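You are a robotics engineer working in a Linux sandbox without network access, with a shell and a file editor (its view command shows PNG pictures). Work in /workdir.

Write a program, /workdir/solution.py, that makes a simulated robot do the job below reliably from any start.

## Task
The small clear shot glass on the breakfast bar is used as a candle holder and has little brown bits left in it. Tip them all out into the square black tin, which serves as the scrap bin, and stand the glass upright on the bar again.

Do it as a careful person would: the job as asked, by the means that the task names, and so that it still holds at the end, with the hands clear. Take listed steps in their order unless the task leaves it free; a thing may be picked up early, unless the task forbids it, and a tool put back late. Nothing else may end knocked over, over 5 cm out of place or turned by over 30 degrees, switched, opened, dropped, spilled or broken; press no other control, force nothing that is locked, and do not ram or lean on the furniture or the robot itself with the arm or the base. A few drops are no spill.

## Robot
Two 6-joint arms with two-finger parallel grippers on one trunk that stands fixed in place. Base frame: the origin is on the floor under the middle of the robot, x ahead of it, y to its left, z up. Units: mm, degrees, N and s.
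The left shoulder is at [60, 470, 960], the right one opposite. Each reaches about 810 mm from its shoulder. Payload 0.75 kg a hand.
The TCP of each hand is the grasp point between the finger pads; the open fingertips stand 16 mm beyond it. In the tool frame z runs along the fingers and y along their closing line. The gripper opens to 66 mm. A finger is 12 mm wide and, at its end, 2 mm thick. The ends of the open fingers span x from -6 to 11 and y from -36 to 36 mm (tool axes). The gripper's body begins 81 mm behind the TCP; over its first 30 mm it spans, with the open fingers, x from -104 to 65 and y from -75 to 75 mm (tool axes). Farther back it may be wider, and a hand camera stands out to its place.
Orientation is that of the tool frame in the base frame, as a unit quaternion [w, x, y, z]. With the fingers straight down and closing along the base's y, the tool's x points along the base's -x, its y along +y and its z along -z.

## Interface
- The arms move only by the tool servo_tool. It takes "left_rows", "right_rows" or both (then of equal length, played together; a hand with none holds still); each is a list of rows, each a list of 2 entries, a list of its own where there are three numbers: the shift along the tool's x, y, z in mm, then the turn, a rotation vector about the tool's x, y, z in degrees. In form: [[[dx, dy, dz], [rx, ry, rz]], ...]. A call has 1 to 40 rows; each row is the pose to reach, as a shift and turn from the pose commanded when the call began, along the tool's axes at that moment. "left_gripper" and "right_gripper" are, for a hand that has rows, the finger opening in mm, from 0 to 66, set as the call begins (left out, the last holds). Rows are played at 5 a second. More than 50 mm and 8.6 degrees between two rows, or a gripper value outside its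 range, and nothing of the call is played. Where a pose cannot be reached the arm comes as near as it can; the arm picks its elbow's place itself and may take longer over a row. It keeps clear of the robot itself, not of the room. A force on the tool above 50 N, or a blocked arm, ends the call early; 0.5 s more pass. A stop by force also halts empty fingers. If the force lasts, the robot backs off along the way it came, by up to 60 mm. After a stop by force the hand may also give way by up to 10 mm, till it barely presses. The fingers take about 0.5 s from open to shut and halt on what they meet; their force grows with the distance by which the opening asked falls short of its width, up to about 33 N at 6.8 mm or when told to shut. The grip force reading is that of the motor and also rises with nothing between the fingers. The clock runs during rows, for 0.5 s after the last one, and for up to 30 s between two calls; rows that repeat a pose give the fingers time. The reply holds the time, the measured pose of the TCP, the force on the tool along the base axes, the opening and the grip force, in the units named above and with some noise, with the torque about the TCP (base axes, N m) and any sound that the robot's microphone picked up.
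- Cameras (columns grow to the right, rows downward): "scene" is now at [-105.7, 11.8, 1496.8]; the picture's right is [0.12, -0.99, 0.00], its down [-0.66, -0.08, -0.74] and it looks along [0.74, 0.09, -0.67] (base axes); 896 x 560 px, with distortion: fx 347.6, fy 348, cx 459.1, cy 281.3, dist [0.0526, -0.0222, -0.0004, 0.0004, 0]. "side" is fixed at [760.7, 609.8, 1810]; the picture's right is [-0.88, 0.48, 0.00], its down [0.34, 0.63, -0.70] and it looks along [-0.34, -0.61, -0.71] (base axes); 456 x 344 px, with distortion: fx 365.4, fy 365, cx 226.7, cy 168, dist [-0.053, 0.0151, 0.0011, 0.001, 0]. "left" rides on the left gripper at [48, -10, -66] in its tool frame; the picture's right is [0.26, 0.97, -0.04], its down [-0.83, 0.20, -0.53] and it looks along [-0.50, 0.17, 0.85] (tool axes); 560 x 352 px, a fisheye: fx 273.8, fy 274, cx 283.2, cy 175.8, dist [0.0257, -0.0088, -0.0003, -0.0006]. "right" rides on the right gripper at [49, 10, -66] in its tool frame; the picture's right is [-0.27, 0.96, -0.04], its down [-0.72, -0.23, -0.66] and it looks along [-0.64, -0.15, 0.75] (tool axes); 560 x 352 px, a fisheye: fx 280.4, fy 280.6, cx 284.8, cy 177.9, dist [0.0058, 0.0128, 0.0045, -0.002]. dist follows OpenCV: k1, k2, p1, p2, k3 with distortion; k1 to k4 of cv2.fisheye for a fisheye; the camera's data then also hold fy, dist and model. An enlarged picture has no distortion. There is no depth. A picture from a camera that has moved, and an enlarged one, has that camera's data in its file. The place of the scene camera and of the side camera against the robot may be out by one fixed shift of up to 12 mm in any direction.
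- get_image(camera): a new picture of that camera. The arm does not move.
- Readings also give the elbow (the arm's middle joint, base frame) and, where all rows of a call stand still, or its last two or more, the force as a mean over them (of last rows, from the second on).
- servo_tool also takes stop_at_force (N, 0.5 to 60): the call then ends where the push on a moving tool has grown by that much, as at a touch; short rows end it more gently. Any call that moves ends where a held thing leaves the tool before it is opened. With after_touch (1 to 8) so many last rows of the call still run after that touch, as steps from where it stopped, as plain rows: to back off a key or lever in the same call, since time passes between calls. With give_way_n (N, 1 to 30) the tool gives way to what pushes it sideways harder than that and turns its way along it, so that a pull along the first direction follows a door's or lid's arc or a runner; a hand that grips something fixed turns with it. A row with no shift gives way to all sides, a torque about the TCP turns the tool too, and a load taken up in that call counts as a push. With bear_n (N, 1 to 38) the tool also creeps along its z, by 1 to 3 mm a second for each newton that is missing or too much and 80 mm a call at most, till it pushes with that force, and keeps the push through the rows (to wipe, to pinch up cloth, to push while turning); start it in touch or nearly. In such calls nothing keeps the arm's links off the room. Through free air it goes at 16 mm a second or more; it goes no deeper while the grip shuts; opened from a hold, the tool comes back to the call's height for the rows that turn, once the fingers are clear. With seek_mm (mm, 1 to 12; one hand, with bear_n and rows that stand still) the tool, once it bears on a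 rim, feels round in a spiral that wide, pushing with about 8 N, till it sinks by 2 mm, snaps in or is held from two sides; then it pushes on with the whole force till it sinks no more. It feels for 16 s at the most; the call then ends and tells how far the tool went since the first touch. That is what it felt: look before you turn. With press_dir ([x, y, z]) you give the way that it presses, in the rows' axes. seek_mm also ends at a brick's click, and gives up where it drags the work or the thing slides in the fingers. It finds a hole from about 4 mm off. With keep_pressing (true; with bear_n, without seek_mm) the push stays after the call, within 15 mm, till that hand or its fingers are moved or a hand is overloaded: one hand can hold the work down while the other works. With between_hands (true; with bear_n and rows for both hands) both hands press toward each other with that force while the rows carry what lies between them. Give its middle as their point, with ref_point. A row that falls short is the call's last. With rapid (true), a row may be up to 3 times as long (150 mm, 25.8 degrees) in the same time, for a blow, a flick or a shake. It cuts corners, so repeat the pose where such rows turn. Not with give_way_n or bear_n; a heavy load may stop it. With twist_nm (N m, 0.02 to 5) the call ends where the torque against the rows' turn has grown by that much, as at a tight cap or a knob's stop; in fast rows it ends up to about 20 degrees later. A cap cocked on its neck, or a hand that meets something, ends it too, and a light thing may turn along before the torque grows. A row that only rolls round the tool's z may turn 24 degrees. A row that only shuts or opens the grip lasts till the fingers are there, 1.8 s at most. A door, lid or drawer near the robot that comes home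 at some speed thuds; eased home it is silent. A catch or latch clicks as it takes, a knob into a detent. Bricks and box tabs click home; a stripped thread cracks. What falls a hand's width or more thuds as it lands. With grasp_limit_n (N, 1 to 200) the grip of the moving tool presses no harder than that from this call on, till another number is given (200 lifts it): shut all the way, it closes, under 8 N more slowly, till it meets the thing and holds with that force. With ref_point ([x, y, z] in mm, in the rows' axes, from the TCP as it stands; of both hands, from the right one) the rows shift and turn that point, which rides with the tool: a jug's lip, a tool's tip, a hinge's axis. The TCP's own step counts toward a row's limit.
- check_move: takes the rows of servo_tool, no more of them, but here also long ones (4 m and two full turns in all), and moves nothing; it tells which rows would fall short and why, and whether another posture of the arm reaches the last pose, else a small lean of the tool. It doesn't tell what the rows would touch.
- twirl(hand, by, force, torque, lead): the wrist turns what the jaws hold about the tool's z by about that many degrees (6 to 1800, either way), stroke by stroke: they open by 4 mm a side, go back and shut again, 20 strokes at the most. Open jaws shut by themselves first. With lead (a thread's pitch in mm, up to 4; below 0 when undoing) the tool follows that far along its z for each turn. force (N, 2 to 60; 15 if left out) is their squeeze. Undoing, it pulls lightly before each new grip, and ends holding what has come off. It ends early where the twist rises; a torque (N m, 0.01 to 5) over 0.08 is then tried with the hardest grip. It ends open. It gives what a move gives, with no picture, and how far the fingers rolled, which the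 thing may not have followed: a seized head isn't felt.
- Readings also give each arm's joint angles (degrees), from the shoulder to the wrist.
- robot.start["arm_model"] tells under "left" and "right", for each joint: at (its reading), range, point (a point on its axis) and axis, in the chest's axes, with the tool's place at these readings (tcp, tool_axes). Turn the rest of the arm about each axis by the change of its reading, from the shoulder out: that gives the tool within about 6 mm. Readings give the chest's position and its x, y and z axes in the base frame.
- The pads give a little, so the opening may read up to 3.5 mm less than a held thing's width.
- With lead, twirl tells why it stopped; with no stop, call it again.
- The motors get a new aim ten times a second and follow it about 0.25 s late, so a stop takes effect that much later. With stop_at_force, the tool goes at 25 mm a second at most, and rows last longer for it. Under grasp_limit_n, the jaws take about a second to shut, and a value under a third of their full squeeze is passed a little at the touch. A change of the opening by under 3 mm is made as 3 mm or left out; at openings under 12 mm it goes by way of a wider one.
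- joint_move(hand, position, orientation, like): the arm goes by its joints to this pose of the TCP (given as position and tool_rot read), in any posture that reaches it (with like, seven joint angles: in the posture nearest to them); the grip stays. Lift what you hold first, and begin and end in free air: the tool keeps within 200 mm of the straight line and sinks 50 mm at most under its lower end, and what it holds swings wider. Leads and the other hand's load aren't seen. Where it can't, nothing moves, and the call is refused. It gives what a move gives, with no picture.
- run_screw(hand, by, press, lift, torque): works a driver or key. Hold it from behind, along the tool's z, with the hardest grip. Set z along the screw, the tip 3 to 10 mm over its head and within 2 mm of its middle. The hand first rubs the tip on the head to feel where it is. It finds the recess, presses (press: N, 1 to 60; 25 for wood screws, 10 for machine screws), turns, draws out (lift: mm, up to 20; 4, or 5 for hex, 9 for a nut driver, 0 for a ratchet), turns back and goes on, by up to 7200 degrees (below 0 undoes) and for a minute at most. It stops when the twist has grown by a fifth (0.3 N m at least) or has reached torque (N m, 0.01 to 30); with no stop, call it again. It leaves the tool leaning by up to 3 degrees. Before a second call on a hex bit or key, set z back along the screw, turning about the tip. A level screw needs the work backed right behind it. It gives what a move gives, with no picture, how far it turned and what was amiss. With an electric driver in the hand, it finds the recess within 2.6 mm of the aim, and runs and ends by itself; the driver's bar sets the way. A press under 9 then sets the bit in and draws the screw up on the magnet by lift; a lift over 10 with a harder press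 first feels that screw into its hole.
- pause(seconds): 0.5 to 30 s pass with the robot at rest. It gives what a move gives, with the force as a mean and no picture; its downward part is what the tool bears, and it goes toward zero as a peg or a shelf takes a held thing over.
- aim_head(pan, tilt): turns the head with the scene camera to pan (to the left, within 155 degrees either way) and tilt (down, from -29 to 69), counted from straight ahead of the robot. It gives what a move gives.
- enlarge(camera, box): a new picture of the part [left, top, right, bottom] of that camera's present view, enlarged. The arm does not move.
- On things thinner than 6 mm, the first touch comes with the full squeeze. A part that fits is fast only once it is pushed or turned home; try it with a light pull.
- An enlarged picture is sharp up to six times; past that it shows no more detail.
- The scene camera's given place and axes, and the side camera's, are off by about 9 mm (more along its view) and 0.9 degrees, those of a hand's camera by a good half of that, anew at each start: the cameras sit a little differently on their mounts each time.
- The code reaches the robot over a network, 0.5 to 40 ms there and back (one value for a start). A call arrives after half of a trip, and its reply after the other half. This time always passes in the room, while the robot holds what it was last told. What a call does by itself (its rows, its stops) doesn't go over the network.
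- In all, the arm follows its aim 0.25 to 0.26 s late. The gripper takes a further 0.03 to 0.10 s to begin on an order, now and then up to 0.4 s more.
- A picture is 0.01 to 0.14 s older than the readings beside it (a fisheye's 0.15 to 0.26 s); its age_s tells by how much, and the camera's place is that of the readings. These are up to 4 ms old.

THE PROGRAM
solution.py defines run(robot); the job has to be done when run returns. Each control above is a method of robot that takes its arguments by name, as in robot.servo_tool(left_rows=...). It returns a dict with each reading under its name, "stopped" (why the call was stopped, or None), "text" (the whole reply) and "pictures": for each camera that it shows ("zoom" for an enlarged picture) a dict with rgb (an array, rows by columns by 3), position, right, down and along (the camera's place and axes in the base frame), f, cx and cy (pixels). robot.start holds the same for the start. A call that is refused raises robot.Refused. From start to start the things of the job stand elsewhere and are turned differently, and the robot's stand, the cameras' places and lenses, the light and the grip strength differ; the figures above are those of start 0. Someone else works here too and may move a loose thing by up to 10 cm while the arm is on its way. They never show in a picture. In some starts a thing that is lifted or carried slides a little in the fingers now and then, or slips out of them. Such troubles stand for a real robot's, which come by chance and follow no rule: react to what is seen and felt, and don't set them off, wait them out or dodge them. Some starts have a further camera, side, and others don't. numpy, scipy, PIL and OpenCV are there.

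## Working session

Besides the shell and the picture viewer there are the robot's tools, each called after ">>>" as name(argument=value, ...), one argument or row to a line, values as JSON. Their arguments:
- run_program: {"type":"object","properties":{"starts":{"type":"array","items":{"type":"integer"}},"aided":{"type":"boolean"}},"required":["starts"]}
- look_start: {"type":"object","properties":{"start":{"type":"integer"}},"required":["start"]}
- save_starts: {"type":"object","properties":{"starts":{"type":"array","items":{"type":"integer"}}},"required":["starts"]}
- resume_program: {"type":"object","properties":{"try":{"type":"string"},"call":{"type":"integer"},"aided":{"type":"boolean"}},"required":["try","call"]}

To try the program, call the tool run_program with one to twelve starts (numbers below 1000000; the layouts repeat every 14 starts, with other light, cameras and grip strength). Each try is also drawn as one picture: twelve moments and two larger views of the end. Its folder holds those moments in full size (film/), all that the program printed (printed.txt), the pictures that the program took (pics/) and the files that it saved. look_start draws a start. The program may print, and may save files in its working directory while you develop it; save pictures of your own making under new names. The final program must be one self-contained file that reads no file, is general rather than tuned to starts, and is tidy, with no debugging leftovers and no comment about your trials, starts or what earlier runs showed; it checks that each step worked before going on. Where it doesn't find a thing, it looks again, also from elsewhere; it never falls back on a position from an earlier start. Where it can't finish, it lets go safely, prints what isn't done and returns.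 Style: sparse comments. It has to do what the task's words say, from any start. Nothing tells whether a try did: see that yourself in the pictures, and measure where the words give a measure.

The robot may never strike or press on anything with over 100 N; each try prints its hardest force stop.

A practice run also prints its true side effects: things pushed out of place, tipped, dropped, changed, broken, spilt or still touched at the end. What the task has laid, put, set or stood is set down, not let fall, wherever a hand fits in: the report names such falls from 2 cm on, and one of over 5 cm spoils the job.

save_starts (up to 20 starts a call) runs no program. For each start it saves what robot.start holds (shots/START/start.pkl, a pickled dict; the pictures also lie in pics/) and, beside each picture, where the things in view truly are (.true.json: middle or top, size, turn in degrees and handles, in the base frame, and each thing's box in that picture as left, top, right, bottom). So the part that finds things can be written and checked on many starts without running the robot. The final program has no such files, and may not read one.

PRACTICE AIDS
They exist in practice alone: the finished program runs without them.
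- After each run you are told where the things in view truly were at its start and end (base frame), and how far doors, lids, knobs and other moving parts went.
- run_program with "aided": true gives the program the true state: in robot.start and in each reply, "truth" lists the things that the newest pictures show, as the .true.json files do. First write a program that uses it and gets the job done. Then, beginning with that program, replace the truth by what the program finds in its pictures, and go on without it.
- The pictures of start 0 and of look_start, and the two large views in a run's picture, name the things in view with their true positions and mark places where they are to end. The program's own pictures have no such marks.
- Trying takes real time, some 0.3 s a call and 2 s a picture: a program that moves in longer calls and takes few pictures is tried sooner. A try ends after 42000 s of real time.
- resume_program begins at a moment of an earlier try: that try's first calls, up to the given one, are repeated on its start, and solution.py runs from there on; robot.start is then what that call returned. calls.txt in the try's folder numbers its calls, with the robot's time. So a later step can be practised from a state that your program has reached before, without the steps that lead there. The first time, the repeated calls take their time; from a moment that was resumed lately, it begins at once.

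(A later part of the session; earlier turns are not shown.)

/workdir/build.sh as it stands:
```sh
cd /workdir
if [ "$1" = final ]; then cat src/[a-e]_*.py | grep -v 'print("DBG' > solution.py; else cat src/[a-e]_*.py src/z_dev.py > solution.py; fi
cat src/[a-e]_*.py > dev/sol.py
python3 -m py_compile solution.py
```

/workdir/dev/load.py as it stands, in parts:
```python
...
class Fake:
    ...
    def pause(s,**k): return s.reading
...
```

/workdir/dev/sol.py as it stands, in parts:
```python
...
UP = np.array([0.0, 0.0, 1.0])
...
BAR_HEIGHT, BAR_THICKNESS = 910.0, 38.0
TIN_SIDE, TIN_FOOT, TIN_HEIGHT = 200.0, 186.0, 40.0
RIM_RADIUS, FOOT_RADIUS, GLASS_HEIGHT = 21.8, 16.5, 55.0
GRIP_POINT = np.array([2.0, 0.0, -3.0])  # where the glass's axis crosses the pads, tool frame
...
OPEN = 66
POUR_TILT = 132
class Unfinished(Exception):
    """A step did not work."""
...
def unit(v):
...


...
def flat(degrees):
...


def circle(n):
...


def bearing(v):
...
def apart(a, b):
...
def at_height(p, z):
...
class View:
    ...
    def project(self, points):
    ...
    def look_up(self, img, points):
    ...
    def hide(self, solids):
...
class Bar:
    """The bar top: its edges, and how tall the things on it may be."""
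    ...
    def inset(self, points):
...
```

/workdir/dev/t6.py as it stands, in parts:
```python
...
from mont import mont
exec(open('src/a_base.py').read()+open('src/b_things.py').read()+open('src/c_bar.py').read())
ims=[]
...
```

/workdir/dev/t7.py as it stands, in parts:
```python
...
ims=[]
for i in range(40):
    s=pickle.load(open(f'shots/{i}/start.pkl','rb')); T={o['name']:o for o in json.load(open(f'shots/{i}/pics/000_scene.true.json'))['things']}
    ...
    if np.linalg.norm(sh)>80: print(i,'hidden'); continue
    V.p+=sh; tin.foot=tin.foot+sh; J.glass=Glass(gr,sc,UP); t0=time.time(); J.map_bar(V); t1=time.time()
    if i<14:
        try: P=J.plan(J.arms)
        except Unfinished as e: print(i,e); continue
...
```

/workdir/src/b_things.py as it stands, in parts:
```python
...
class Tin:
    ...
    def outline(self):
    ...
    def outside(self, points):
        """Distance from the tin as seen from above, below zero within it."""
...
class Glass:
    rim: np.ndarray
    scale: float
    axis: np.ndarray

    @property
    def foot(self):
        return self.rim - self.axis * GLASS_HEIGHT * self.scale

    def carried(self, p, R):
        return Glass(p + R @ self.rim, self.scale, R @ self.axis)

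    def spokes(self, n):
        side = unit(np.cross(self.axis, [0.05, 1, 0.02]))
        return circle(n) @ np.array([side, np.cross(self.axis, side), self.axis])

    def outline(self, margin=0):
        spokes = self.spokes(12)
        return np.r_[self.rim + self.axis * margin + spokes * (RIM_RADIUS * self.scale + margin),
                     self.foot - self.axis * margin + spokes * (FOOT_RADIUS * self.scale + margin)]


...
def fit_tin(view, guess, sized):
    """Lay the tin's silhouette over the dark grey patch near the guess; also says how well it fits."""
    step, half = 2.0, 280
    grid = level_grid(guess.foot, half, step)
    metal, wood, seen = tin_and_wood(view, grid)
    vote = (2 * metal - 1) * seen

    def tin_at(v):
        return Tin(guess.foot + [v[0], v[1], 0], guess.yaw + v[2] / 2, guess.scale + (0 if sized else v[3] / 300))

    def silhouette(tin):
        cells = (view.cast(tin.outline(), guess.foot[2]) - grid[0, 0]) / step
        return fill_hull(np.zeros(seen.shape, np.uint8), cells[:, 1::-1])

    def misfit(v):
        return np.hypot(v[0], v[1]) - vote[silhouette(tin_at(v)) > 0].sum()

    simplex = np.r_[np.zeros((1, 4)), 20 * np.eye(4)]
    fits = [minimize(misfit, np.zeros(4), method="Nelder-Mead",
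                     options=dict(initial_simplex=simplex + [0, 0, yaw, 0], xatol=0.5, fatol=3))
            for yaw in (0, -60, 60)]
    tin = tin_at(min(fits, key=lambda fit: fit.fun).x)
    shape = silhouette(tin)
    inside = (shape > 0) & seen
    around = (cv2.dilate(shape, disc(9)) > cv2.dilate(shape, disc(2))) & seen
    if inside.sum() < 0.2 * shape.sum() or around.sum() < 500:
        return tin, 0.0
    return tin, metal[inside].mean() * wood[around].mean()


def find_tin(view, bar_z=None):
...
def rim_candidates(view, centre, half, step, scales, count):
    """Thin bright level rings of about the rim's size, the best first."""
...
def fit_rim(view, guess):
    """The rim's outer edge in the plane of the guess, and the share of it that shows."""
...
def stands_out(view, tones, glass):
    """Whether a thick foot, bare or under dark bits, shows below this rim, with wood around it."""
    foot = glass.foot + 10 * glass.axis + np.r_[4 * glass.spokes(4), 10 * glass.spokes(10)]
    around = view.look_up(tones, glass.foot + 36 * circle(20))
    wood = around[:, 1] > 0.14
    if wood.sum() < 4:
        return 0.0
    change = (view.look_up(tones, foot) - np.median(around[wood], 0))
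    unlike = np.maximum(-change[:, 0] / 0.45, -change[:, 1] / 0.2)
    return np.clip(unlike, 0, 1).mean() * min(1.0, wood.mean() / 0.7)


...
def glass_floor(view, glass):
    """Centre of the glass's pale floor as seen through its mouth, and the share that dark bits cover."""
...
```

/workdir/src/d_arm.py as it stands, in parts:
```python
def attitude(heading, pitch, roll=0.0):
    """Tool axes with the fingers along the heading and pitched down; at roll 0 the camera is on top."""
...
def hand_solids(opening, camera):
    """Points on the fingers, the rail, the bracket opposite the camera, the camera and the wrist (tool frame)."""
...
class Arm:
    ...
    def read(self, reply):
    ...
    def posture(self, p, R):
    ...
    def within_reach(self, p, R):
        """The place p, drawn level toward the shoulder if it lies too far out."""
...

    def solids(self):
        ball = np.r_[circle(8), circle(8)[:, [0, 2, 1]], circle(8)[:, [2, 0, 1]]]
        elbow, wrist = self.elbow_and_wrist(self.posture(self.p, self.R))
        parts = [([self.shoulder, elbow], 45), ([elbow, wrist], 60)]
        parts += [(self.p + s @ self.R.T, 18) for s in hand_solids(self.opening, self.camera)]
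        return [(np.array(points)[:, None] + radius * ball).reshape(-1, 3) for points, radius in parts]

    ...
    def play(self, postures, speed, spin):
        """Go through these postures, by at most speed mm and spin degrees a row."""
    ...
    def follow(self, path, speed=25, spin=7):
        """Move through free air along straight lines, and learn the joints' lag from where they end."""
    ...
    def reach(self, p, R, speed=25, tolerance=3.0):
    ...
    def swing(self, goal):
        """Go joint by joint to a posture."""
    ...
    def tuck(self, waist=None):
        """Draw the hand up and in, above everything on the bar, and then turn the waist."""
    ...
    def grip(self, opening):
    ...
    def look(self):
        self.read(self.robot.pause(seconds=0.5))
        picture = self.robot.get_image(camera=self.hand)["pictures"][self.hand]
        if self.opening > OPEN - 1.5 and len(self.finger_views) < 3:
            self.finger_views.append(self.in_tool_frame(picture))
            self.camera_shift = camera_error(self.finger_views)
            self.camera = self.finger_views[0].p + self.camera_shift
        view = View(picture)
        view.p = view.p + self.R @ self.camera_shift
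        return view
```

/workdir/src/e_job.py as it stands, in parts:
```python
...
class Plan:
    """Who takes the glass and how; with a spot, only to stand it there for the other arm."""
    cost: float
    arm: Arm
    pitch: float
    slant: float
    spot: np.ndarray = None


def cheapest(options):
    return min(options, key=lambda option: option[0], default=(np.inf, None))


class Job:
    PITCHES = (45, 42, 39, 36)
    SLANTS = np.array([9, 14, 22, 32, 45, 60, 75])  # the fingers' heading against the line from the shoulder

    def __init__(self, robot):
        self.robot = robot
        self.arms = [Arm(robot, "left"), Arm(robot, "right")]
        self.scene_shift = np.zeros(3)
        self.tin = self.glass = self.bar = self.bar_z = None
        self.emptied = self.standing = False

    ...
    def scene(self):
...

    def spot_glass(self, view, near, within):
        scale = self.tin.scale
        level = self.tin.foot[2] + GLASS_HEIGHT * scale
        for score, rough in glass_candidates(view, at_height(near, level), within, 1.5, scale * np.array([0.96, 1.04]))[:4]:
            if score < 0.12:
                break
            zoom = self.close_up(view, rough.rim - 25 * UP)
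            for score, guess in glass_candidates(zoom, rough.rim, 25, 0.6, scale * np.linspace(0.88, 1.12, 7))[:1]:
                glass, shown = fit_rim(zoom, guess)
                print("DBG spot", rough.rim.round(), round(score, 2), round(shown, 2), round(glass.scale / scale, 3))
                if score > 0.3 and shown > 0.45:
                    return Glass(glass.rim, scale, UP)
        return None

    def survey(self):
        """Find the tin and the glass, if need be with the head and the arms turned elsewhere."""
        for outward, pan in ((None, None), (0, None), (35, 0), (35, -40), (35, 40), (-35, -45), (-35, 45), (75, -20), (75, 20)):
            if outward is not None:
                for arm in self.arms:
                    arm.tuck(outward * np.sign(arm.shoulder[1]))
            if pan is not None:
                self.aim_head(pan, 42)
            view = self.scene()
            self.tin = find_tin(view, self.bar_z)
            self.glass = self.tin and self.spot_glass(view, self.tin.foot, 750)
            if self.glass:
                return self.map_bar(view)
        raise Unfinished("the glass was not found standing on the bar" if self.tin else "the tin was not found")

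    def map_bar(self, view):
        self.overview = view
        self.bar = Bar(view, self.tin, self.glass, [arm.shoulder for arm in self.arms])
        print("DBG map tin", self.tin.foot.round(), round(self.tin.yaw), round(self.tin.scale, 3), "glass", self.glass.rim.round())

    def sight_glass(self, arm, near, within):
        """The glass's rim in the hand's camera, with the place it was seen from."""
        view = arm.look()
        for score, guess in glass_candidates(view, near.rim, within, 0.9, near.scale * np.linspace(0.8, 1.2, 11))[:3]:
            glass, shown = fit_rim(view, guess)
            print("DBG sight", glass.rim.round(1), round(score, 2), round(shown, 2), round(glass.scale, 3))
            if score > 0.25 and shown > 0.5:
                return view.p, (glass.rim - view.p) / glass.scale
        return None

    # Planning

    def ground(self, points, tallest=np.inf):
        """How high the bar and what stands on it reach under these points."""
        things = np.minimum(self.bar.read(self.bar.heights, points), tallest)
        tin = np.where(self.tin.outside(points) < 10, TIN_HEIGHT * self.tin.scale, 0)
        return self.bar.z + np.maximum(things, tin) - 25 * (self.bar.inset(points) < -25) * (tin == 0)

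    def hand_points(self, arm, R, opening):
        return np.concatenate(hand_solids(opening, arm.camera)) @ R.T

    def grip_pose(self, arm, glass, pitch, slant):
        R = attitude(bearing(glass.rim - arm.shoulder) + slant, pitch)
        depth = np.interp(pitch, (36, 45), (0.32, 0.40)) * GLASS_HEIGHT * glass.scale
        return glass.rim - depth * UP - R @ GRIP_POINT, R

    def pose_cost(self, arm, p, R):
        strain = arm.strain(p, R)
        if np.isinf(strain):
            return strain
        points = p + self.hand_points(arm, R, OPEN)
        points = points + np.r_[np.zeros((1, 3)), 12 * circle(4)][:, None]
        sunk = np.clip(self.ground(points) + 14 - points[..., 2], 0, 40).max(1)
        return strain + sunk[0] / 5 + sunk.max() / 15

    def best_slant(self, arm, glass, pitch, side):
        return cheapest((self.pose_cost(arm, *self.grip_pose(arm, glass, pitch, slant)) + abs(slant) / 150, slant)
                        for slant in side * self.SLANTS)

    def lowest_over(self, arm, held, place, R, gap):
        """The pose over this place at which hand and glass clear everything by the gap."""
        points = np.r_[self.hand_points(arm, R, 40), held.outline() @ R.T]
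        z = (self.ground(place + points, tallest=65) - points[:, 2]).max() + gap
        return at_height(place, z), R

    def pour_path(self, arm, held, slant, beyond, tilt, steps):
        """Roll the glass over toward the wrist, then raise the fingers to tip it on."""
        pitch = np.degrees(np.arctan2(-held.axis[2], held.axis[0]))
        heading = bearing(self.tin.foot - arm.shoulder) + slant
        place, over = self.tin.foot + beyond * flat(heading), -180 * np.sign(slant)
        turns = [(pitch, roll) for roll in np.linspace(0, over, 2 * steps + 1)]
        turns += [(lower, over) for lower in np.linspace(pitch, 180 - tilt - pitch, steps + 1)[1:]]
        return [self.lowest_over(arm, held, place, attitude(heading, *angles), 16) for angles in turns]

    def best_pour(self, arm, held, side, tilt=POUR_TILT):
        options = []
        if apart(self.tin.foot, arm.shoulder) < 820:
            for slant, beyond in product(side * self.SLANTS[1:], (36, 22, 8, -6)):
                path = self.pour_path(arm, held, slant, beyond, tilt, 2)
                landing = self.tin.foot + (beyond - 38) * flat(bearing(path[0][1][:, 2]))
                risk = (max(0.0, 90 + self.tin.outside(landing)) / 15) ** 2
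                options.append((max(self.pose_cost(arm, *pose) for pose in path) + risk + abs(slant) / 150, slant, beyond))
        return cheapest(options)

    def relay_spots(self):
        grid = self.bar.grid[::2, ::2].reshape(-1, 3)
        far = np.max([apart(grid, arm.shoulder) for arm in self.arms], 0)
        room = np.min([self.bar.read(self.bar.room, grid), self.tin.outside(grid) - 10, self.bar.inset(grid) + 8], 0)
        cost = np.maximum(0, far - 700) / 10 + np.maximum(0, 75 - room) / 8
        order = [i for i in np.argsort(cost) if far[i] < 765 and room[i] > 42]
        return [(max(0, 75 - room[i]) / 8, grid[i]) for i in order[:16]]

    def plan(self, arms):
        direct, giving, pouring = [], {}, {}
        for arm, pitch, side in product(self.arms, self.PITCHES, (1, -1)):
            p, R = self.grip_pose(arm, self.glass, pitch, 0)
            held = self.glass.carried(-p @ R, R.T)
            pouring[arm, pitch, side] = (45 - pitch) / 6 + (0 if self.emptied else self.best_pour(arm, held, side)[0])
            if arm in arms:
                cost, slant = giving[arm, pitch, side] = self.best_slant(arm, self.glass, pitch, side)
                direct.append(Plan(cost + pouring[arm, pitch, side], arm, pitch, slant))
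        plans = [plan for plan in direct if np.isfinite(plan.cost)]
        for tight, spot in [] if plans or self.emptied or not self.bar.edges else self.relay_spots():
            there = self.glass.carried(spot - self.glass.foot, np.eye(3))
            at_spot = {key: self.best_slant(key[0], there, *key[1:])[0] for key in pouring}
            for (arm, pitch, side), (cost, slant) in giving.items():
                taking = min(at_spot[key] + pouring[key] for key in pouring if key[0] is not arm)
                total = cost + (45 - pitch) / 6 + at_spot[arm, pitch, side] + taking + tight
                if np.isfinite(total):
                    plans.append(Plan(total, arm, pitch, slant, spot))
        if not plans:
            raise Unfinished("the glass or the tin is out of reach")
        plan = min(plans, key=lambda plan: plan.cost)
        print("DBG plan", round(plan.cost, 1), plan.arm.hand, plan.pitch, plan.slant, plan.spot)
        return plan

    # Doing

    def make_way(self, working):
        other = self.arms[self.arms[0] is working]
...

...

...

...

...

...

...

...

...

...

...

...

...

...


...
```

```bash
cd /workdir && cp -r src src_v1 && python3 - <<'E'
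import re
def sub(path, a, b):
    s=open(path).read(); assert s.count(a)==1,(path,a,s.count(a)); open(path,'w').write(s.replace(a,b))
sub('src/b_things.py','''    vote = (2 * metal - 1) * seen
''','''    nearness = np.minimum(np.linalg.norm(guess.foot - view.p) / np.linalg.norm(grid - view.p, axis=-1), 1.6) ** 3
    vote = (2 * metal - 1) * seen * nearness
''')
sub('src/b_things.py','''    if inside.sum() < 0.2 * shape.sum() or around.sum() < 500:''','''    if inside.sum() < (0.08 if sized else 0.2) * shape.sum() or around.sum() < 300:''')

s=open('src/e_job.py').read()
head=s[:s.index('    # Planning')]
head=head.replace('PITCHES = (45, 42, 39, 36)','PITCHES = (45, 42, 39, 36, 27)')
head=head.replace('''        self.tin = self.glass = self.bar = self.bar_z = None
''','''        self.tin = self.glass = self.bar = self.bar_z = self.overview = self.spotted = None
        self.homes, self.trail, self.way_back = {}, [], []
''')
head=head.replace('''            self.glass = self.tin and self.spot_glass(view, self.tin.foot, 750)
            if self.glass:
                return self.map_bar(view)
        raise Unfinished("the glass was not found standing on the bar" if self.tin else "the tin was not found")

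    def map_bar(self, view):
        self.overview = view
        self.bar = Bar(view, self.tin, self.glass, [arm.shoulder for arm in self.arms])
        print("DBG map tin", self.tin.foot.round(), round(self.tin.yaw), round(self.tin.scale, 3), "glass", self.glass.rim.round())
''','''            glass = tin and self.spot_glass(view, tin, tin.foot, 750)
            if glass:
                self.overview, self.tin, self.spotted, self.glass = view, tin, glass, glass
                return self.map_bar(np.zeros(3))
        raise Unfinished("the glass was not found standing on the bar" if tin else "the tin was not found")

    def map_bar(self, shift):
        """Map the bar from the last survey, with the scene camera moved by this much."""
        self.scene_shift += shift
        self.overview.p += shift
        self.tin.foot = self.tin.foot + shift
        self.spotted = self.spotted.carried(shift, np.eye(3))
        self.bar = Bar(self.overview, self.tin, self.spotted, [arm.shoulder for arm in self.arms])
        print("DBG map tin", self.tin.foot.round(), round(self.tin.yaw), round(self.tin.scale, 3), "glass", self.spotted.rim.round(), "shift", self.scene_shift.round())
''')
head=head.replace('self.tin = find_tin(view, self.bar_z)','tin = find_tin(view, self.bar_z)')
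head=head.replace('''    def spot_glass(self, view, near, within):
        scale = self.tin.scale
        level = self.tin.foot[2] + GLASS_HEIGHT * scale
''','''    def spot_glass(self, view, tin, near, within):
        scale = tin.scale
        level = tin.foot[2] + GLASS_HEIGHT * scale
''')
tail='''    # Planning

    def ground(self, points, tallest=np.inf):
        """How high the bar and what stands on it reach under these points."""
        things = np.minimum(self.bar.read(self.bar.heights, points), tallest)
        tin = np.where(self.tin.outside(points) < 10, TIN_HEIGHT * self.tin.scale, 0)
        return self.bar.z + np.maximum(things, tin) - 40 * (self.bar.inset(points) < -25) * (tin == 0)

    def hand_points(self, arm, R, opening):
        return np.concatenate(hand_solids(opening, arm.camera)) @ R.T

    def grip_pose(self, arm, glass, pitch, slant):
        R = attitude(bearing(glass.rim - arm.shoulder) + slant, pitch)
        depth = np.interp(pitch, (36, 45), (0.32, 0.40)) * GLASS_HEIGHT * glass.scale
        return glass.rim - depth * UP - R @ GRIP_POINT, R

    def pose_cost(self, arm, p, R):
        strain, points = arm.strain(p, R), p + self.hand_points(arm, R, OPEN)
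        if np.isinf(strain) or ((points[:, 2] < self.bar.z + 3) & (self.bar.inset(points) > -25)).any():
            return np.inf
        points = around(points, 12)
        sunk = np.clip(self.ground(points) + 14 - points[..., 2], 0, 40).max(1)
        return strain + sunk[0] / 5 + sunk.max() / 15

    def best_slant(self, arm, glass, pitch, side):
        return cheapest((self.pose_cost(arm, *self.grip_pose(arm, glass, pitch, slant)) + abs(slant) / 150, slant)
                        for slant in side * self.SLANTS)

    def lowest_over(self, arm, held, place, R, berth):
        """The pose over this place at which hand and glass clear all that lies within the berth of them."""
        points = around(np.r_[self.hand_points(arm, R, 40), held.outline() @ R.T], berth)
        rise = self.ground(place + points, tallest=65) - self.bar.z
        gap = 16 + np.clip(rise, 0, berth / 2)
        return at_height(place, self.bar.z + (rise + gap - points[..., 2]).max()), R

    def carry_path(self, arm, p, R):
        """The lowest way for the upright glass to this pose, bending round things where that helps."""
        start, options = arm.target[0], []
        slants = [slant_of(arm, *pose) for pose in (arm.target, (p, R))]
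        shares = np.linspace(0, 1, int(max(apart(start, p) / 20, abs(slants[1] - slants[0]) / 6)) + 2)
        for bend in (0, -0.15, 0.15, -0.3, 0.3):
            places = start + np.outer(shares, p - start) + np.outer(bend * np.sin(np.pi * shares), np.cross(UP, p - start))
            path = [self.lowest_over(arm, arm.held, q, attitude(bearing(q - arm.shoulder) + slant, arm.held.pitch), 25)
                    for q, slant in zip(places, np.interp(shares, (0, 1), slants))]
            heights = np.array([q[2] for q, _ in path])
            heights = (heights - 12 * np.abs(np.subtract.outer(*[np.arange(len(path))] * 2))).max(1)
            strain = np.minimum([arm.strain(*pose) for pose in path], 30)
            cost = (heights + 5 * strain + 3 * np.maximum(0, 45 - self.bar.inset(places))).mean() + 10 * abs(bend)
            options.append((cost, [(at_height(q, z), turned) for (q, turned), z in zip(path, heights)]))
        return cheapest(options)[1]

    def pour_path(self, arm, held, slant, beyond, tilt, steps):
        """Roll the glass over toward the wrist, then raise the fingers to tip it on."""
        heading = bearing(self.tin.foot - arm.shoulder) + slant
        place, over = self.tin.foot + beyond * flat(heading), -180 * np.sign(slant)
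        turns = [(held.pitch, roll) for roll in np.linspace(0, over, 2 * steps + 1)]
        turns += [(pitch, over) for pitch in np.linspace(held.pitch, 180 - tilt - held.pitch, steps + 1)[1:]]
        return [self.lowest_over(arm, held, place, attitude(heading, *angles), 0) for angles in turns]

    def best_pour(self, arm, held, side, tilt=POUR_TILT):
        options = []
        if apart(self.tin.foot, arm.shoulder) < 820:
            for slant, beyond in product(side * self.SLANTS[1:], (36, 22, 8, -6)):
                path = self.pour_path(arm, held, slant, beyond, tilt, 2)
                landing = self.tin.foot + (beyond - 38) * flat(bearing(path[0][1][:, 2]))
                risk = (max(0.0, 90 + self.tin.outside(landing)) / 15) ** 2 + max(0.0, path[-1][0][2] - self.bar.z - 90) / 15
                options.append((max(self.pose_cost(arm, *pose) for pose in path) + risk + abs(slant) / 150, slant, beyond))
        return cheapest(options)

    def room_at(self, points):
        return np.min([self.bar.read(self.bar.room, points), self.tin.outside(points) - 10, self.bar.inset(points)], 0)

    def relay_spots(self):
        grid = self.bar.grid[::2, ::2].reshape(-1, 3)
        far, room = np.max([apart(grid, arm.shoulder) for arm in self.arms], 0), self.room_at(grid)
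        tight = (np.maximum(0, 66 - room) / 14) ** 2
        order = [i for i in np.argsort(tight + np.maximum(0, far - 700) / 8) if far[i] < 780 and room[i] > 38]
        return [(tight[i], grid[i]) for i in order[:16]]

    def plan(self, begun=None):
        direct, giving, pouring = [], {}, {}
        for key in product(self.arms, self.PITCHES, (1, -1)):
            arm, pitch, side = key
            p, R = self.grip_pose(arm, self.glass, pitch, 0)
            held = self.glass.carried(-p @ R, R.T)
            pouring[key] = (45 - pitch) / 6 + (0 if self.emptied else self.best_pour(arm, held, side)[0])
            cost, slant = giving[key] = self.best_slant(arm, self.glass, pitch, side)
            direct.append(Plan(cost + pouring[key], arm, pitch, slant))
        plans = [plan for plan in direct if np.isfinite(plan.cost)]
        for tight, spot in [] if plans or self.emptied or not self.bar.edges else self.relay_spots():
            there = self.glass.carried(spot - self.glass.foot, np.eye(3))
            taking = {arm: np.inf for arm in self.arms}
            for (arm, pitch, side), cost in pouring.items():
                if np.isfinite(cost):
                    farther = there.carried(12 * flat(bearing(spot - arm.shoulder)), np.eye(3))
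                    taking[arm] = min(taking[arm], cost + self.best_slant(arm, farther, pitch, side)[0])
            for (arm, pitch, side), (cost, slant) in giving.items():
                total = cost + (45 - pitch) / 6 + taking[self.other(arm)] + tight
                if np.isfinite(total):
                    plans.append(Plan(total + self.best_slant(arm, there, pitch, side)[0], arm, pitch, slant, spot))
        cost, plan = cheapest((plan.cost - 2 * plan.continues(begun), plan) for plan in plans)
        if np.isinf(cost):
            raise Unfinished("the glass or the tin is out of reach")
        print("DBG plan", round(plan.cost, 1), plan.arm.hand, plan.pitch, plan.slant, plan.spot)
        return plan

    # Taking the glass

    def other(self, arm):
        return self.arms[self.arms[0] is arm]

    def make_way(self, idle):
        work = np.linspace(self.glass.foot, self.tin.foot, 5)
        if apart(work, idle.p).min() < 330:
            waists = np.sign(idle.shoulder[1]) * np.array([0, 25, 50, 75])
            gaps = [apart(work, idle.pose(np.r_[waist, idle.TUCKED[1:]])[0]).min() for waist in waists]
            idle.tuck(waists[np.argmax(np.minimum(gaps, 380))])

    def hover(self, plan):
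        arm = plan.arm
        p, R = self.grip_pose(arm, self.glass, plan.pitch, plan.slant)
        above = arm.posture(arm.within_reach(p + 135 * UP, R) - 12 * flat(bearing(p - arm.shoulder)), R)
        self.make_way(self.other(arm))
        if apart(arm.p, p) > 150 or abs(above[5] - arm.posture(arm.p, arm.R)[5]) > 100:
            arm.tuck(above[0])
        arm.swing(above)

    def locate(self, sightings):
        """The rim's place and size from sightings at several heights; the last one counts for the place."""
        rows = [[1 / 2.0, -ray[2] / 2.0, eye[2] / 2.0] for eye, ray in sightings]
        rows = np.array(rows + [[1 / 30, -(BAR_HEIGHT + GLASS_HEIGHT) / 30, 0]])
        scale = np.linalg.lstsq(rows[:, :2], rows[:, 2], rcond=None)[0][1]
        eye, ray = sightings[-1]
        return Glass(eye + scale * ray, scale, UP)

    def align_scene(self):
        """Shift the scene camera so that it agrees with the hand's camera about the glass."""
        shift = self.glass.rim - self.spotted.rim
        if np.linalg.norm(self.scene_shift + shift) > 85:
            raise Unfinished("the glass is not where it was")
        self.map_bar(shift)
        self.bar_z = self.bar.z

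    def approach(self):
        plan = self.plan()
        for _ in range(3):
            self.hover(plan)
            sighting = self.sight_glass(plan.arm, self.glass, 150)
            if not sighting:
                raise Unfinished("the hand's camera does not see the glass")
            self.glass = self.locate([sighting])
            if apart(self.glass.rim, self.spotted.rim) > 25:
                again = self.spot_glass(self.scene(), self.tin, self.spotted.rim, 20)
                if not again or apart(again.rim, self.spotted.rim) > 8:
                    glass = self.glass
                    plan.arm.tuck()
                    self.survey()
                    self.glass = glass
            self.align_scene()
            begun, plan = plan, self.plan(plan)
            if plan.continues(begun) and plan.arm.p[2] < self.bar.z + 200 and apart(plan.arm.p, self.glass.rim) < 120:
                return plan
            begun.arm.tuck()
        raise Unfinished("no steady way to take the glass was found")

    def pick(self, plan):
        arm, sightings = plan.arm, []
        heights = [120, 80, 48, 0]
        for _ in range(9):
            p, R = self.grip_pose(arm, self.glass, plan.pitch, plan.slant)
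            arm.reach(p + heights[0] * UP, R, 12 if heights[0] < 60 else 25, 2.0 if heights[0] < 60 else 8.0)
            sighting = self.sight_glass(arm, self.glass, 20 + heights[0])
            if not sighting:
                raise Unfinished("the glass is no longer under the hand")
            moved = apart(sighting[0] + self.glass.scale * sighting[1], self.glass.rim)
            sightings.append(sighting)
            self.glass = self.locate(sightings)
            miss = self.grip_pose(arm, self.glass, plan.pitch, plan.slant)[0] - arm.p
            print("DBG pick", heights[0], "glass", self.glass.rim.round(1), round(self.glass.scale, 3), "miss", miss.round(1), "lag", (arm.p - arm.target[0]).round(1))
            if moved > 25:
                raise Unfinished("the glass was moved")
            if heights[0] == 0 and np.linalg.norm(miss) < 3.5:
                break
            if heights[0] > 0 and moved < 7:
                heights.pop(0)
        if np.linalg.norm(miss) > 7:
            raise Unfinished("the fingers did not get round the glass")
        self.align_scene()
        arm.grip(0)
        if abs(arm.opening - 38 * self.glass.scale) > 6:
            raise Unfinished("the fingers did not close on the glass")
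        arm.held = self.glass.carried(-arm.p @ arm.R, arm.R.T)
        self.standing = False
        self.trail = [at_height(self.check_hold(arm)[1].foot, self.glass.foot[2])]

    # Holding the glass

    def check_hold(self, arm):
        """See where the glass now sits in the fingers."""
        view = arm.look()
        glass = arm.held.carried(arm.p, arm.R)
        fits = [fit_rim(view, glass)]
        if fits[0][1] < 0.85:
            fits += [fit_rim(view, guess) for _, guess in
                     rim_candidates(view, glass.rim, 28, 0.7, glass.scale * np.linspace(0.6, 1.25, 17), 2)]
        seen, shown = max(fits, key=lambda fit: fit[1])
        if shown > 0.45:
            glass = Glass(view.p + (seen.rim - view.p) * glass.scale / seen.scale, glass.scale, glass.axis)
            arm.held = glass.carried(-arm.p @ arm.R, arm.R.T)
        print("DBG hold", arm.held.rim.round(1), round(shown, 2), arm.opening, "lag", (arm.p - arm.target[0]).round(1), "foot", round(glass.foot[2] - self.bar.z))
        return view, glass

    def watch(self, arm):
        """Check the hold, and look past the glass at the tin; says whether the tin was seen where expected."""
        view, glass = self.check_hold(arm)
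        self.trail.append(at_height(glass.foot, self.trail[0][2]))
        if self.emptied or apart(arm.p, self.tin.foot) > 300:
            return False
        view.hide([glass.outline(1)[:12]])
        cv2.fillConvexPoly(view.hidden, np.int32(view.project(glass.rim + 0.8 * RIM_RADIUS * glass.scale * glass.spokes(24))), 0)
        view.hide(arm.solids(7)[2:4] + [glass.foot + 18 * np.r_[glass.spokes(12), glass.spokes(12) + glass.axis]])
        tin, quality = fit_tin(view, self.tin, sized=True)
        print("DBG tin below", tin.foot.round(), round(tin.yaw), round(quality, 2), "was", self.tin.foot.round(), round(self.tin.yaw), "dist", round(apart(arm.p, self.tin.foot)))
        if quality < 0.55:
            return False
        shift, self.tin = apart(tin.foot, self.tin.foot), tin
        return shift < 20

    def advance(self, arm, p, R):
        """Carry the upright glass one short leg toward this pose; says whether that was the last."""
        path = self.carry_path(arm, p, R)
        if path[0][0][2] > arm.p[2] + 8:
            arm.reach(*path[0], speed=12, tolerance=5)
            return False
        arm.follow(path[1:6])
        return len(path) <= 6

    def bring_over_tin(self, arm, side, tilt):
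        """Carry the glass to where the pour begins, and give the pour's path once the tin is seen below."""
        misses = 0
        for _ in range(40):
            cost, *way = self.best_pour(arm, arm.held, side, tilt)
            if np.isinf(cost):
                raise Unfinished("the glass cannot be tipped over the tin in this grip")
            p, R = self.pour_path(arm, arm.held, *way, tilt, 1)[0]
            there = self.advance(arm, p - 50 * misses * flat(bearing(R[:, 2])), R)
            seen = self.watch(arm)
            if not firm(arm.held):
                raise Unfinished("the glass slid in the fingers")
            if there and seen:
                path = self.pour_path(arm, arm.held, *way, tilt, 6)
                print("DBG pour", round(cost, 1), way, [round(p[2] - self.bar.z) for p, _ in path])
                arm.follow(self.carry_path(arm, *path[0]) + path[:1])
                return path
            misses += there
            if misses > 2:
                break
        raise Unfinished("the tin could not be made out under the hand")

    def pour(self, arm, side):
        for tilt in (POUR_TILT, POUR_TILT + 12, POUR_TILT + 24):
            path = self.way_back = self.bring_over_tin(arm, side, tilt)
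            arm.follow(path[1:9])
            print("DBG lag", (arm.p - arm.target[0]).round(1), arm.opening)
            arm.follow(path[9:], spin=3.5)
            print("DBG lag", (arm.p - arm.target[0]).round(1), arm.opening)
            arm.follow(path[-2::-1], spin=8.4)
            self.way_back = []
            view, glass = self.check_hold(arm)
            floor, covered = glass_floor(view, glass)
            print("DBG floor", round(covered, 3), unit(glass.rim - floor).round(2), glass.axis.round(2))
            if covered < 0.012:
                self.emptied = True
                return
        raise Unfinished("bits are left in the glass")

    def set_down(self, arm, spot):
        side, outward = np.sign(slant_of(arm, *arm.target)), bearing(spot - arm.shoulder)

        def pose(slant):
            R = attitude(outward + slant, arm.held.pitch)
            return arm.within_reach(spot - R @ arm.held.foot, R), R

        _, slant = cheapest((self.pose_cost(arm, pose(slant)[0] - 3 * flat(outward), pose(slant)[1])
                             + abs(slant - slant_of(arm, *arm.target)) / 100, slant) for slant in side * self.SLANTS)
        for _ in range(30):
            there = self.advance(arm, *pose(slant))
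            self.check_hold(arm)
            if there:
                break
        else:
            raise Unfinished("the glass could not be carried back")
        p, R = pose(slant)
        arm.reach(p + 10 * UP, R, 10)
        for depth in range(-6, 40, 3):
            arm.play([arm.posture(arm.within_reach(p - depth * UP, R), R)], 3, 2)
            lag = arm.p[2] - arm.target[0][2]
            print("DBG down", depth, round(lag, 1))
            if lag > (6 if depth > 0 else 12):
                break
        else:
            raise Unfinished("the bar was not felt under the glass")
        put = self.check_hold(arm)[1]
        self.let_go(arm)
        sighting = self.sight_glass(arm, Glass(put.foot + GLASS_HEIGHT * put.scale * UP, put.scale, UP), 40)
        if not sighting:
            raise Unfinished("the glass is not seen standing where it was put")
        self.standing = True

    def let_go(self, arm):
        """Open the fingers and take the hand straight up, clear of the glass."""
        arm.held = None
        if 22 < arm.opening < OPEN - 3:
            arm.grip(OPEN)
        arm.target = arm.p, arm.R
        if self.bar and arm.p[2] < self.bar.z + 110:
            arm.follow([(at_height(arm.p, self.bar.z + 125), arm.R)], 14)
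        if arm.opening < OPEN - 3:
            arm.grip(OPEN)

    # The whole job

    def attempt(self):
        self.survey()
        plan = self.approach()
        arm = plan.arm
        self.pick(plan)
        home = self.homes.setdefault(arm, self.trail[0])
        if plan.spot is None and not self.emptied:
            self.pour(arm, np.sign(plan.slant))
        self.set_down(arm, home if plan.spot is None else at_height(plan.spot, home[2]))
        arm.tuck(None if self.emptied else 0)

    def recover(self, arm):
        """Stand a glass that is still held on the last free place that it passed, and clear the hand."""
        try:
            if arm.held and self.way_back:
                reached = np.argmax([np.trace(R.T @ arm.R) for _, R in self.way_back])
                arm.follow([(p + 20 * UP, R) for p, R in self.way_back[reached::-1]])
            if arm.held:
                free = self.trail[:1] + [spot for spot in self.trail if self.room_at(spot) > 45]
                self.set_down(arm, free[-1])
        except GlassLost:
            pass
        self.way_back = []
        self.let_go(arm)
        arm.tuck(0 if abs(arm.p[1]) < abs(arm.shoulder[1]) - 60 else None)

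    def do(self):
        problem = None
        for _ in range(10):
            try:
                for arm in self.arms:
                    if problem or abs(arm.p[1]) < abs(arm.shoulder[1]) - 60:
                        self.recover(arm)
                problem = None
                if not (self.emptied and self.standing):
                    self.attempt()
                if self.emptied and self.standing:
                    return print("Done: the bits are tipped into the tin and the glass stands on the bar.")
            except (Unfinished, self.robot.Refused) as error:
                problem = error
                print("DBG PROBLEM", error)
                if "not found" in str(error):
                    break
        print("Not done:", problem)


def run(robot):
    Job(robot).do()
'''
head=head.replace('''    spot: np.ndarray = None

''','''    spot: np.ndarray = None

    def continues(self, begun):
        return bool(begun and begun.arm is self.arm and begun.slant * self.slant > 0)

''')
head=head.replace('''class Job:''','''def around(points, radius):
    return points + np.r_[np.zeros((1, 3)), radius * circle(6)][:, None]


def slant_of(arm, p, R):
    return (bearing(R[:, 2]) - bearing(p - arm.shoulder) + 180) % 360 - 180


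def firm(held):
    """Whether the pads lie well below the rim and near the glass's axis."""
    offset = held.rim - GRIP_POINT
    return offset @ held.axis > 10 and np.linalg.norm(np.cross(offset, held.axis)) < 11


class Job:''')
open('src/e_job.py','w').write(head+tail)
sub('src/b_things.py','''    def carried(self, p, R):''','''    @property
    def pitch(self):
        """Of a glass given in the tool frame: the fingers' pitch that holds it upright."""
        return np.degrees(np.arctan2(-self.axis[2], self.axis[0]))

    def carried(self, p, R):''')
s=open('src/b_things.py').read()
s=s.replace('''    around = (cv2.dilate''','''    border = (cv2.dilate''').replace('around.sum() < 300','border.sum() < 300').replace('wood[around].mean()','wood[border].mean()')
s=s.replace('    around = view.look_up(tones','    nearby = view.look_up(tones').replace('around[:, 1]','nearby[:, 1]').replace('around[wood]','nearby[wood]')
open('src/b_things.py','w').write(s)
sub('src/d_arm.py','def solids(self):','def solids(self, margin=18):')
sub('src/d_arm.py','self.R.T, 18) for','self.R.T, margin) for')
sub('src/d_arm.py','''        self.read(self.robot.pause(seconds=0.5))
''','''        if not self.held:
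            self.read(self.robot.pause(seconds=0.5))
''')
E
cat > src/z_dev.py <<'E'


import pickle, builtins
_run = run
def run(robot):
    log, out, places, clock = [], open("dbg.txt", "w"), {}, [0]
    def dbg(*a):
        if a and str(a[0]).startswith("DBG"):
            builtins.print("%3d %5.1f" % (len(log), clock[0]), str(a[0])[4:], *a[1:], file=out, flush=True)
        else:
            builtins.print(*a); builtins.print("%3d %5.1f" % (len(log), clock[0]), "PRINT", *a, file=out, flush=True)
    globals()["print"] = dbg
    np.set_printoptions(suppress=True, legacy="1.25")
    def note(r):
        for o in r.get("truth", []):
            c = np.array(o["centre"][:2]); was = places.setdefault(o["name"], c)
            if o["name"] == "shot glass": dbg("DBG    true", o["centre"][:2], o["foot_top_z"], o["tilt"])
            elif o["name"] in ("brownie tin", "teaspoon", "tealight", "bean ramekin", "berry bowl", "water jug") and np.linalg.norm(c - was) > 2.5:
                dbg("DBG MOVED", o["name"], was, c); places[o["name"]] = c
    note(robot.start)
    if "brownie tin" in places: dbg("DBG truetin", places["brownie tin"])
    class Spy:
        start, Refused = robot.start, robot.Refused
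        def __getattr__(self, name):
            def call(**kw):
                r = getattr(robot, name)(**kw)
                clock[0] = r.get("t", clock[0])
                log.append((name, kw, {k: v for k, v in r.items() if k != "pictures"}))
                for line in r["text"].split("\n"):
                    if name in ("servo_tool", "pause") and not line.startswith(("t:", "left_", "right_", "chest", "head", "left joints", "right joints")): dbg("DBG TEXT", line[:200])
                if name == "get_image": note(r)
                return r
            return call
    try:
        pickle.dump(robot.start, open("start.pkl", "wb"))
        _run(Spy())
    finally:
        pickle.dump(log, open("log.pkl", "wb"))
E
sh build.sh && sed -i 's/V.p+=sh; tin.foot=tin.foot+sh; J.glass=Glass(gr,sc,UP); t0=time.time(); J.map_bar(V)/J.overview=V; J.spotted=Glass(G.rim,sc,UP); J.glass=Glass(gr,sc,UP); t0=time.time(); J.map_bar(sh)/; s/J.plan(J.arms)/J.plan()/; s/range(40)/range(14)/' dev/t7.py && python3 dev/t7.py
```

```text
0 0.2 1.6 5.1 right 39 -14 None [  17.   30.   26.  -19.   45. -155.] [  3.7 -14.   36. ]
1 0.1 0.9 9.6 right 45 14 [622.75 -30.75 862.75] [ 17.  24.  33.  20.  38. 152.] 
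2 0.2 1.6 6.7 right 39 -22 None [  34.   36.   47.  -37.   37. -131.] [  5.6 -14.    8. ]
3 0.2 1.6 4.3 right 45 -32 None [ -1.  96. 125. -54.  42. -93.] [  4.1 -22.   36. ]
4 0.2 0.9 4.1 left 45 45 None [-17.  61.  99.  61.  44.  77.] [ 3.8 32.  36. ]
5 0.2 1.6 4.3 right 45 22 None [  5.  31.  45.  32.  38. 134.] [ 4.2 32.  36. ]
6 0.2 1.5 3.6 right 45 -22 None [  17.   60.   78.  -35.   36. -129.] [  3.4 -22.   36. ]
7 0.2 1.5 3.9 right 45 32 None [-14.  70.  93.  47.  42. 108.] [ 3.6 14.  36. ]
8 0.2 1.7 4.3 right 42 -9 None [  24.   24.   33.  -15.   35. -160.] [  3.6 -14.   36. ]
9 0.2 0.9 4.8 right 45 45 None [-46.  66. 111.  67.  43.  67.] [ 4.5 32.  36. ]
10 0.2 0.9 4.3 right 45 45 None [-44.  58. 103.  68.  42.  68.] [ 3.8 45.  36. ]
11 0.2 1.8 5.5 right 39 -9 None [  20.   17.   22.  -15.   36. -160.] [  3.5 -22.   36. ]
12 0.2 1.6 4.6 right 45 32 None [-20.  56.  90.  59.  34.  94.] [ 4.3 22.  36. ]
13 0.2 0.9 4.7 right 45 45 None [-24.  61. 106.  68.  42.  67.] [ 4.3 45.  36. ]
```

```bash
cd /workdir && cat > dev/ed.py <<'E'
def sub(path, a, b):
    path='/workdir/src/'+path
    s=open(path).read(); assert s.count(a)==1,(path,a,s.count(a)); open(path,'w').write(s.replace(a,b))
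E
python3 - <<'E'
import sys; sys.path.insert(0,'dev')
from ed import sub
sub('e_job.py','''        if plan.spot is None and not self.emptied:
            self.pour(arm, np.sign(plan.slant))
        self.set_down(arm, home if plan.spot is None else at_height(plan.spot, home[2]))
''','''        if plan.spot is not None:
            revised = self.plan(plan)
            home = at_height(plan.spot if revised.spot is None else revised.spot, home[2])
        elif not self.emptied:
            self.pour(arm, np.sign(plan.slant))
        self.set_down(arm, home)
''')
E
sh build.sh
```

```text
(no output)
```

>>> run_program(
  starts=[0,1,12,4],
  aided=true,
)

```text
start 0: the program ran to its end; ended at 121 s after 82 calls; force stops 0; side effects: none; picture: runs/009_start0/film.png
truly, at the start (base frame, mm): shot glass middle [755.0, -309.0, 997.0], turned -163.0 degrees; brownie tin middle [442.0, -69.0, 989.0], turned -11.0 degrees; coffee mill crank middle [340.0, 416.0, 1033.0], turned to 0.0 degrees (shut 0.0, open 360.0); grounds drawer middle [434.0, 327.0, 991.0], slid to 0.0 (shut 0.0, open 80.0); apple middle [599.0, 477.0, 1013.0], turned -38.0 degrees; bean ramekin middle [457.0, 198.0, 992.0], turned -31.0 degrees; fruit bowl middle [641.0, 492.0, 1006.0], turned -40.0 degrees; orange middle [650.0, 535.0, 1016.0]; apple middle [676.0, 466.0, 1011.0], turned -40.0 degrees
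truly, at the end (base frame, mm): shot glass middle [756.0, -310.0, 997.0], turned -163.0 degrees; brownie tin middle [442.0, -69.0, 989.0], turned -11.0 degrees; coffee mill crank middle [340.0, 416.0, 1033.0], turned to 0.0 degrees (shut 0.0, open 360.0); grounds drawer middle [434.0, 327.0, 991.0], slid to 0.0 (shut 0.0, open 80.0); apple middle [599.0, 477.0, 1013.0], turned -38.0 degrees; bean ramekin middle [457.0, 198.0, 992.0], turned -31.0 degrees; fruit bowl middle [641.0, 492.0, 1006.0], turned -40.0 degrees; orange middle [650.0, 535.0, 1016.0]; apple middle [676.0, 466.0, 1011.0], turned -40.0 degrees
truly, parts that move: coffee mill crank turns from 0 (shut) to 360 (open) degrees: 0 at the start, 0 to 0 on the way, 0 at the end; grounds drawer slides from 0 (shut) to 80 (open) mm: 0 at the start, 0 to 0 on the way, 0 at the end
Done: the bits are tipped into the tin and the glass stands on the bar.

start 1: the program ran to its end; ended at 210 s after 143 calls; force stops 0; side effects: none; picture: runs/009_start1/film.png
truly, at the start (base frame, mm): shot glass middle [729.0, -227.0, 889.0], turned 104.0 degrees; brownie tin middle [695.0, 172.0, 882.0], turned 20.0 degrees
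truly, at the end (base frame, mm): shot glass middle [631.0, -21.0, 889.0], turned 122.0 degrees; brownie tin middle [695.0, 172.0, 882.0], turned 20.0 degrees
truly, parts that move: grounds drawer slides from 0 (shut) to 71 (open) mm: 0 at the start, 0 to 0 on the way, 0 at the end; coffee mill crank turns from 0 (shut) to 360 (open) degrees: 0 at the start, 0 to 0 on the way, 0 at the end
Done: the bits are tipped into the tin and the glass stands on the bar.

start 12: the program ran to its end; ended at 166 s after 118 calls; force stops 0; side effects: none; picture: runs/009_start12/film.png
truly, at the start (base frame, mm): shot glass middle [585.0, -560.0, 901.0], turned 115.0 degrees; brownie tin middle [502.0, -112.0, 894.0], turned 68.0 degrees
truly, at the end (base frame, mm): shot glass middle [589.0, -561.0, 901.0], turned 123.0 degrees; brownie tin middle [502.0, -112.0, 894.0], turned 68.0 degrees
truly, parts that move: grounds drawer slides from 0 (shut) to 72 (open) mm: 0 at the start, 0 to 0 on the way, 0 at the end; coffee mill crank turns from 0 (shut) to 360 (open) degrees: 0 at the start, 0 to 0 on the way, 0 at the end
Done: the bits are tipped into the tin and the glass stands on the bar.

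start 4: the program ran to its end; ended at 112 s after 72 calls; force stops 0; side effects: none; picture: runs/009_start4/film.png
truly, at the start (base frame, mm): shot glass middle [529.0, 454.0, 899.0], turned -96.0 degrees; brownie tin middle [367.0, 641.0, 892.0], turned 144.0 degrees; tealight middle [663.0, 393.0, 880.0], turned 150.0 degrees
truly, at the end (base frame, mm): shot glass middle [531.0, 450.0, 899.0], turned -111.0 degrees; brownie tin middle [367.0, 641.0, 892.0], turned 144.0 degrees
truly, parts that move: grounds drawer slides from 0 (shut) to 72 (open) mm: 0 at the start, 0 to 0 on the way, 0 at the end
Done: the bits are tipped into the tin and the glass stands on the bar.
```

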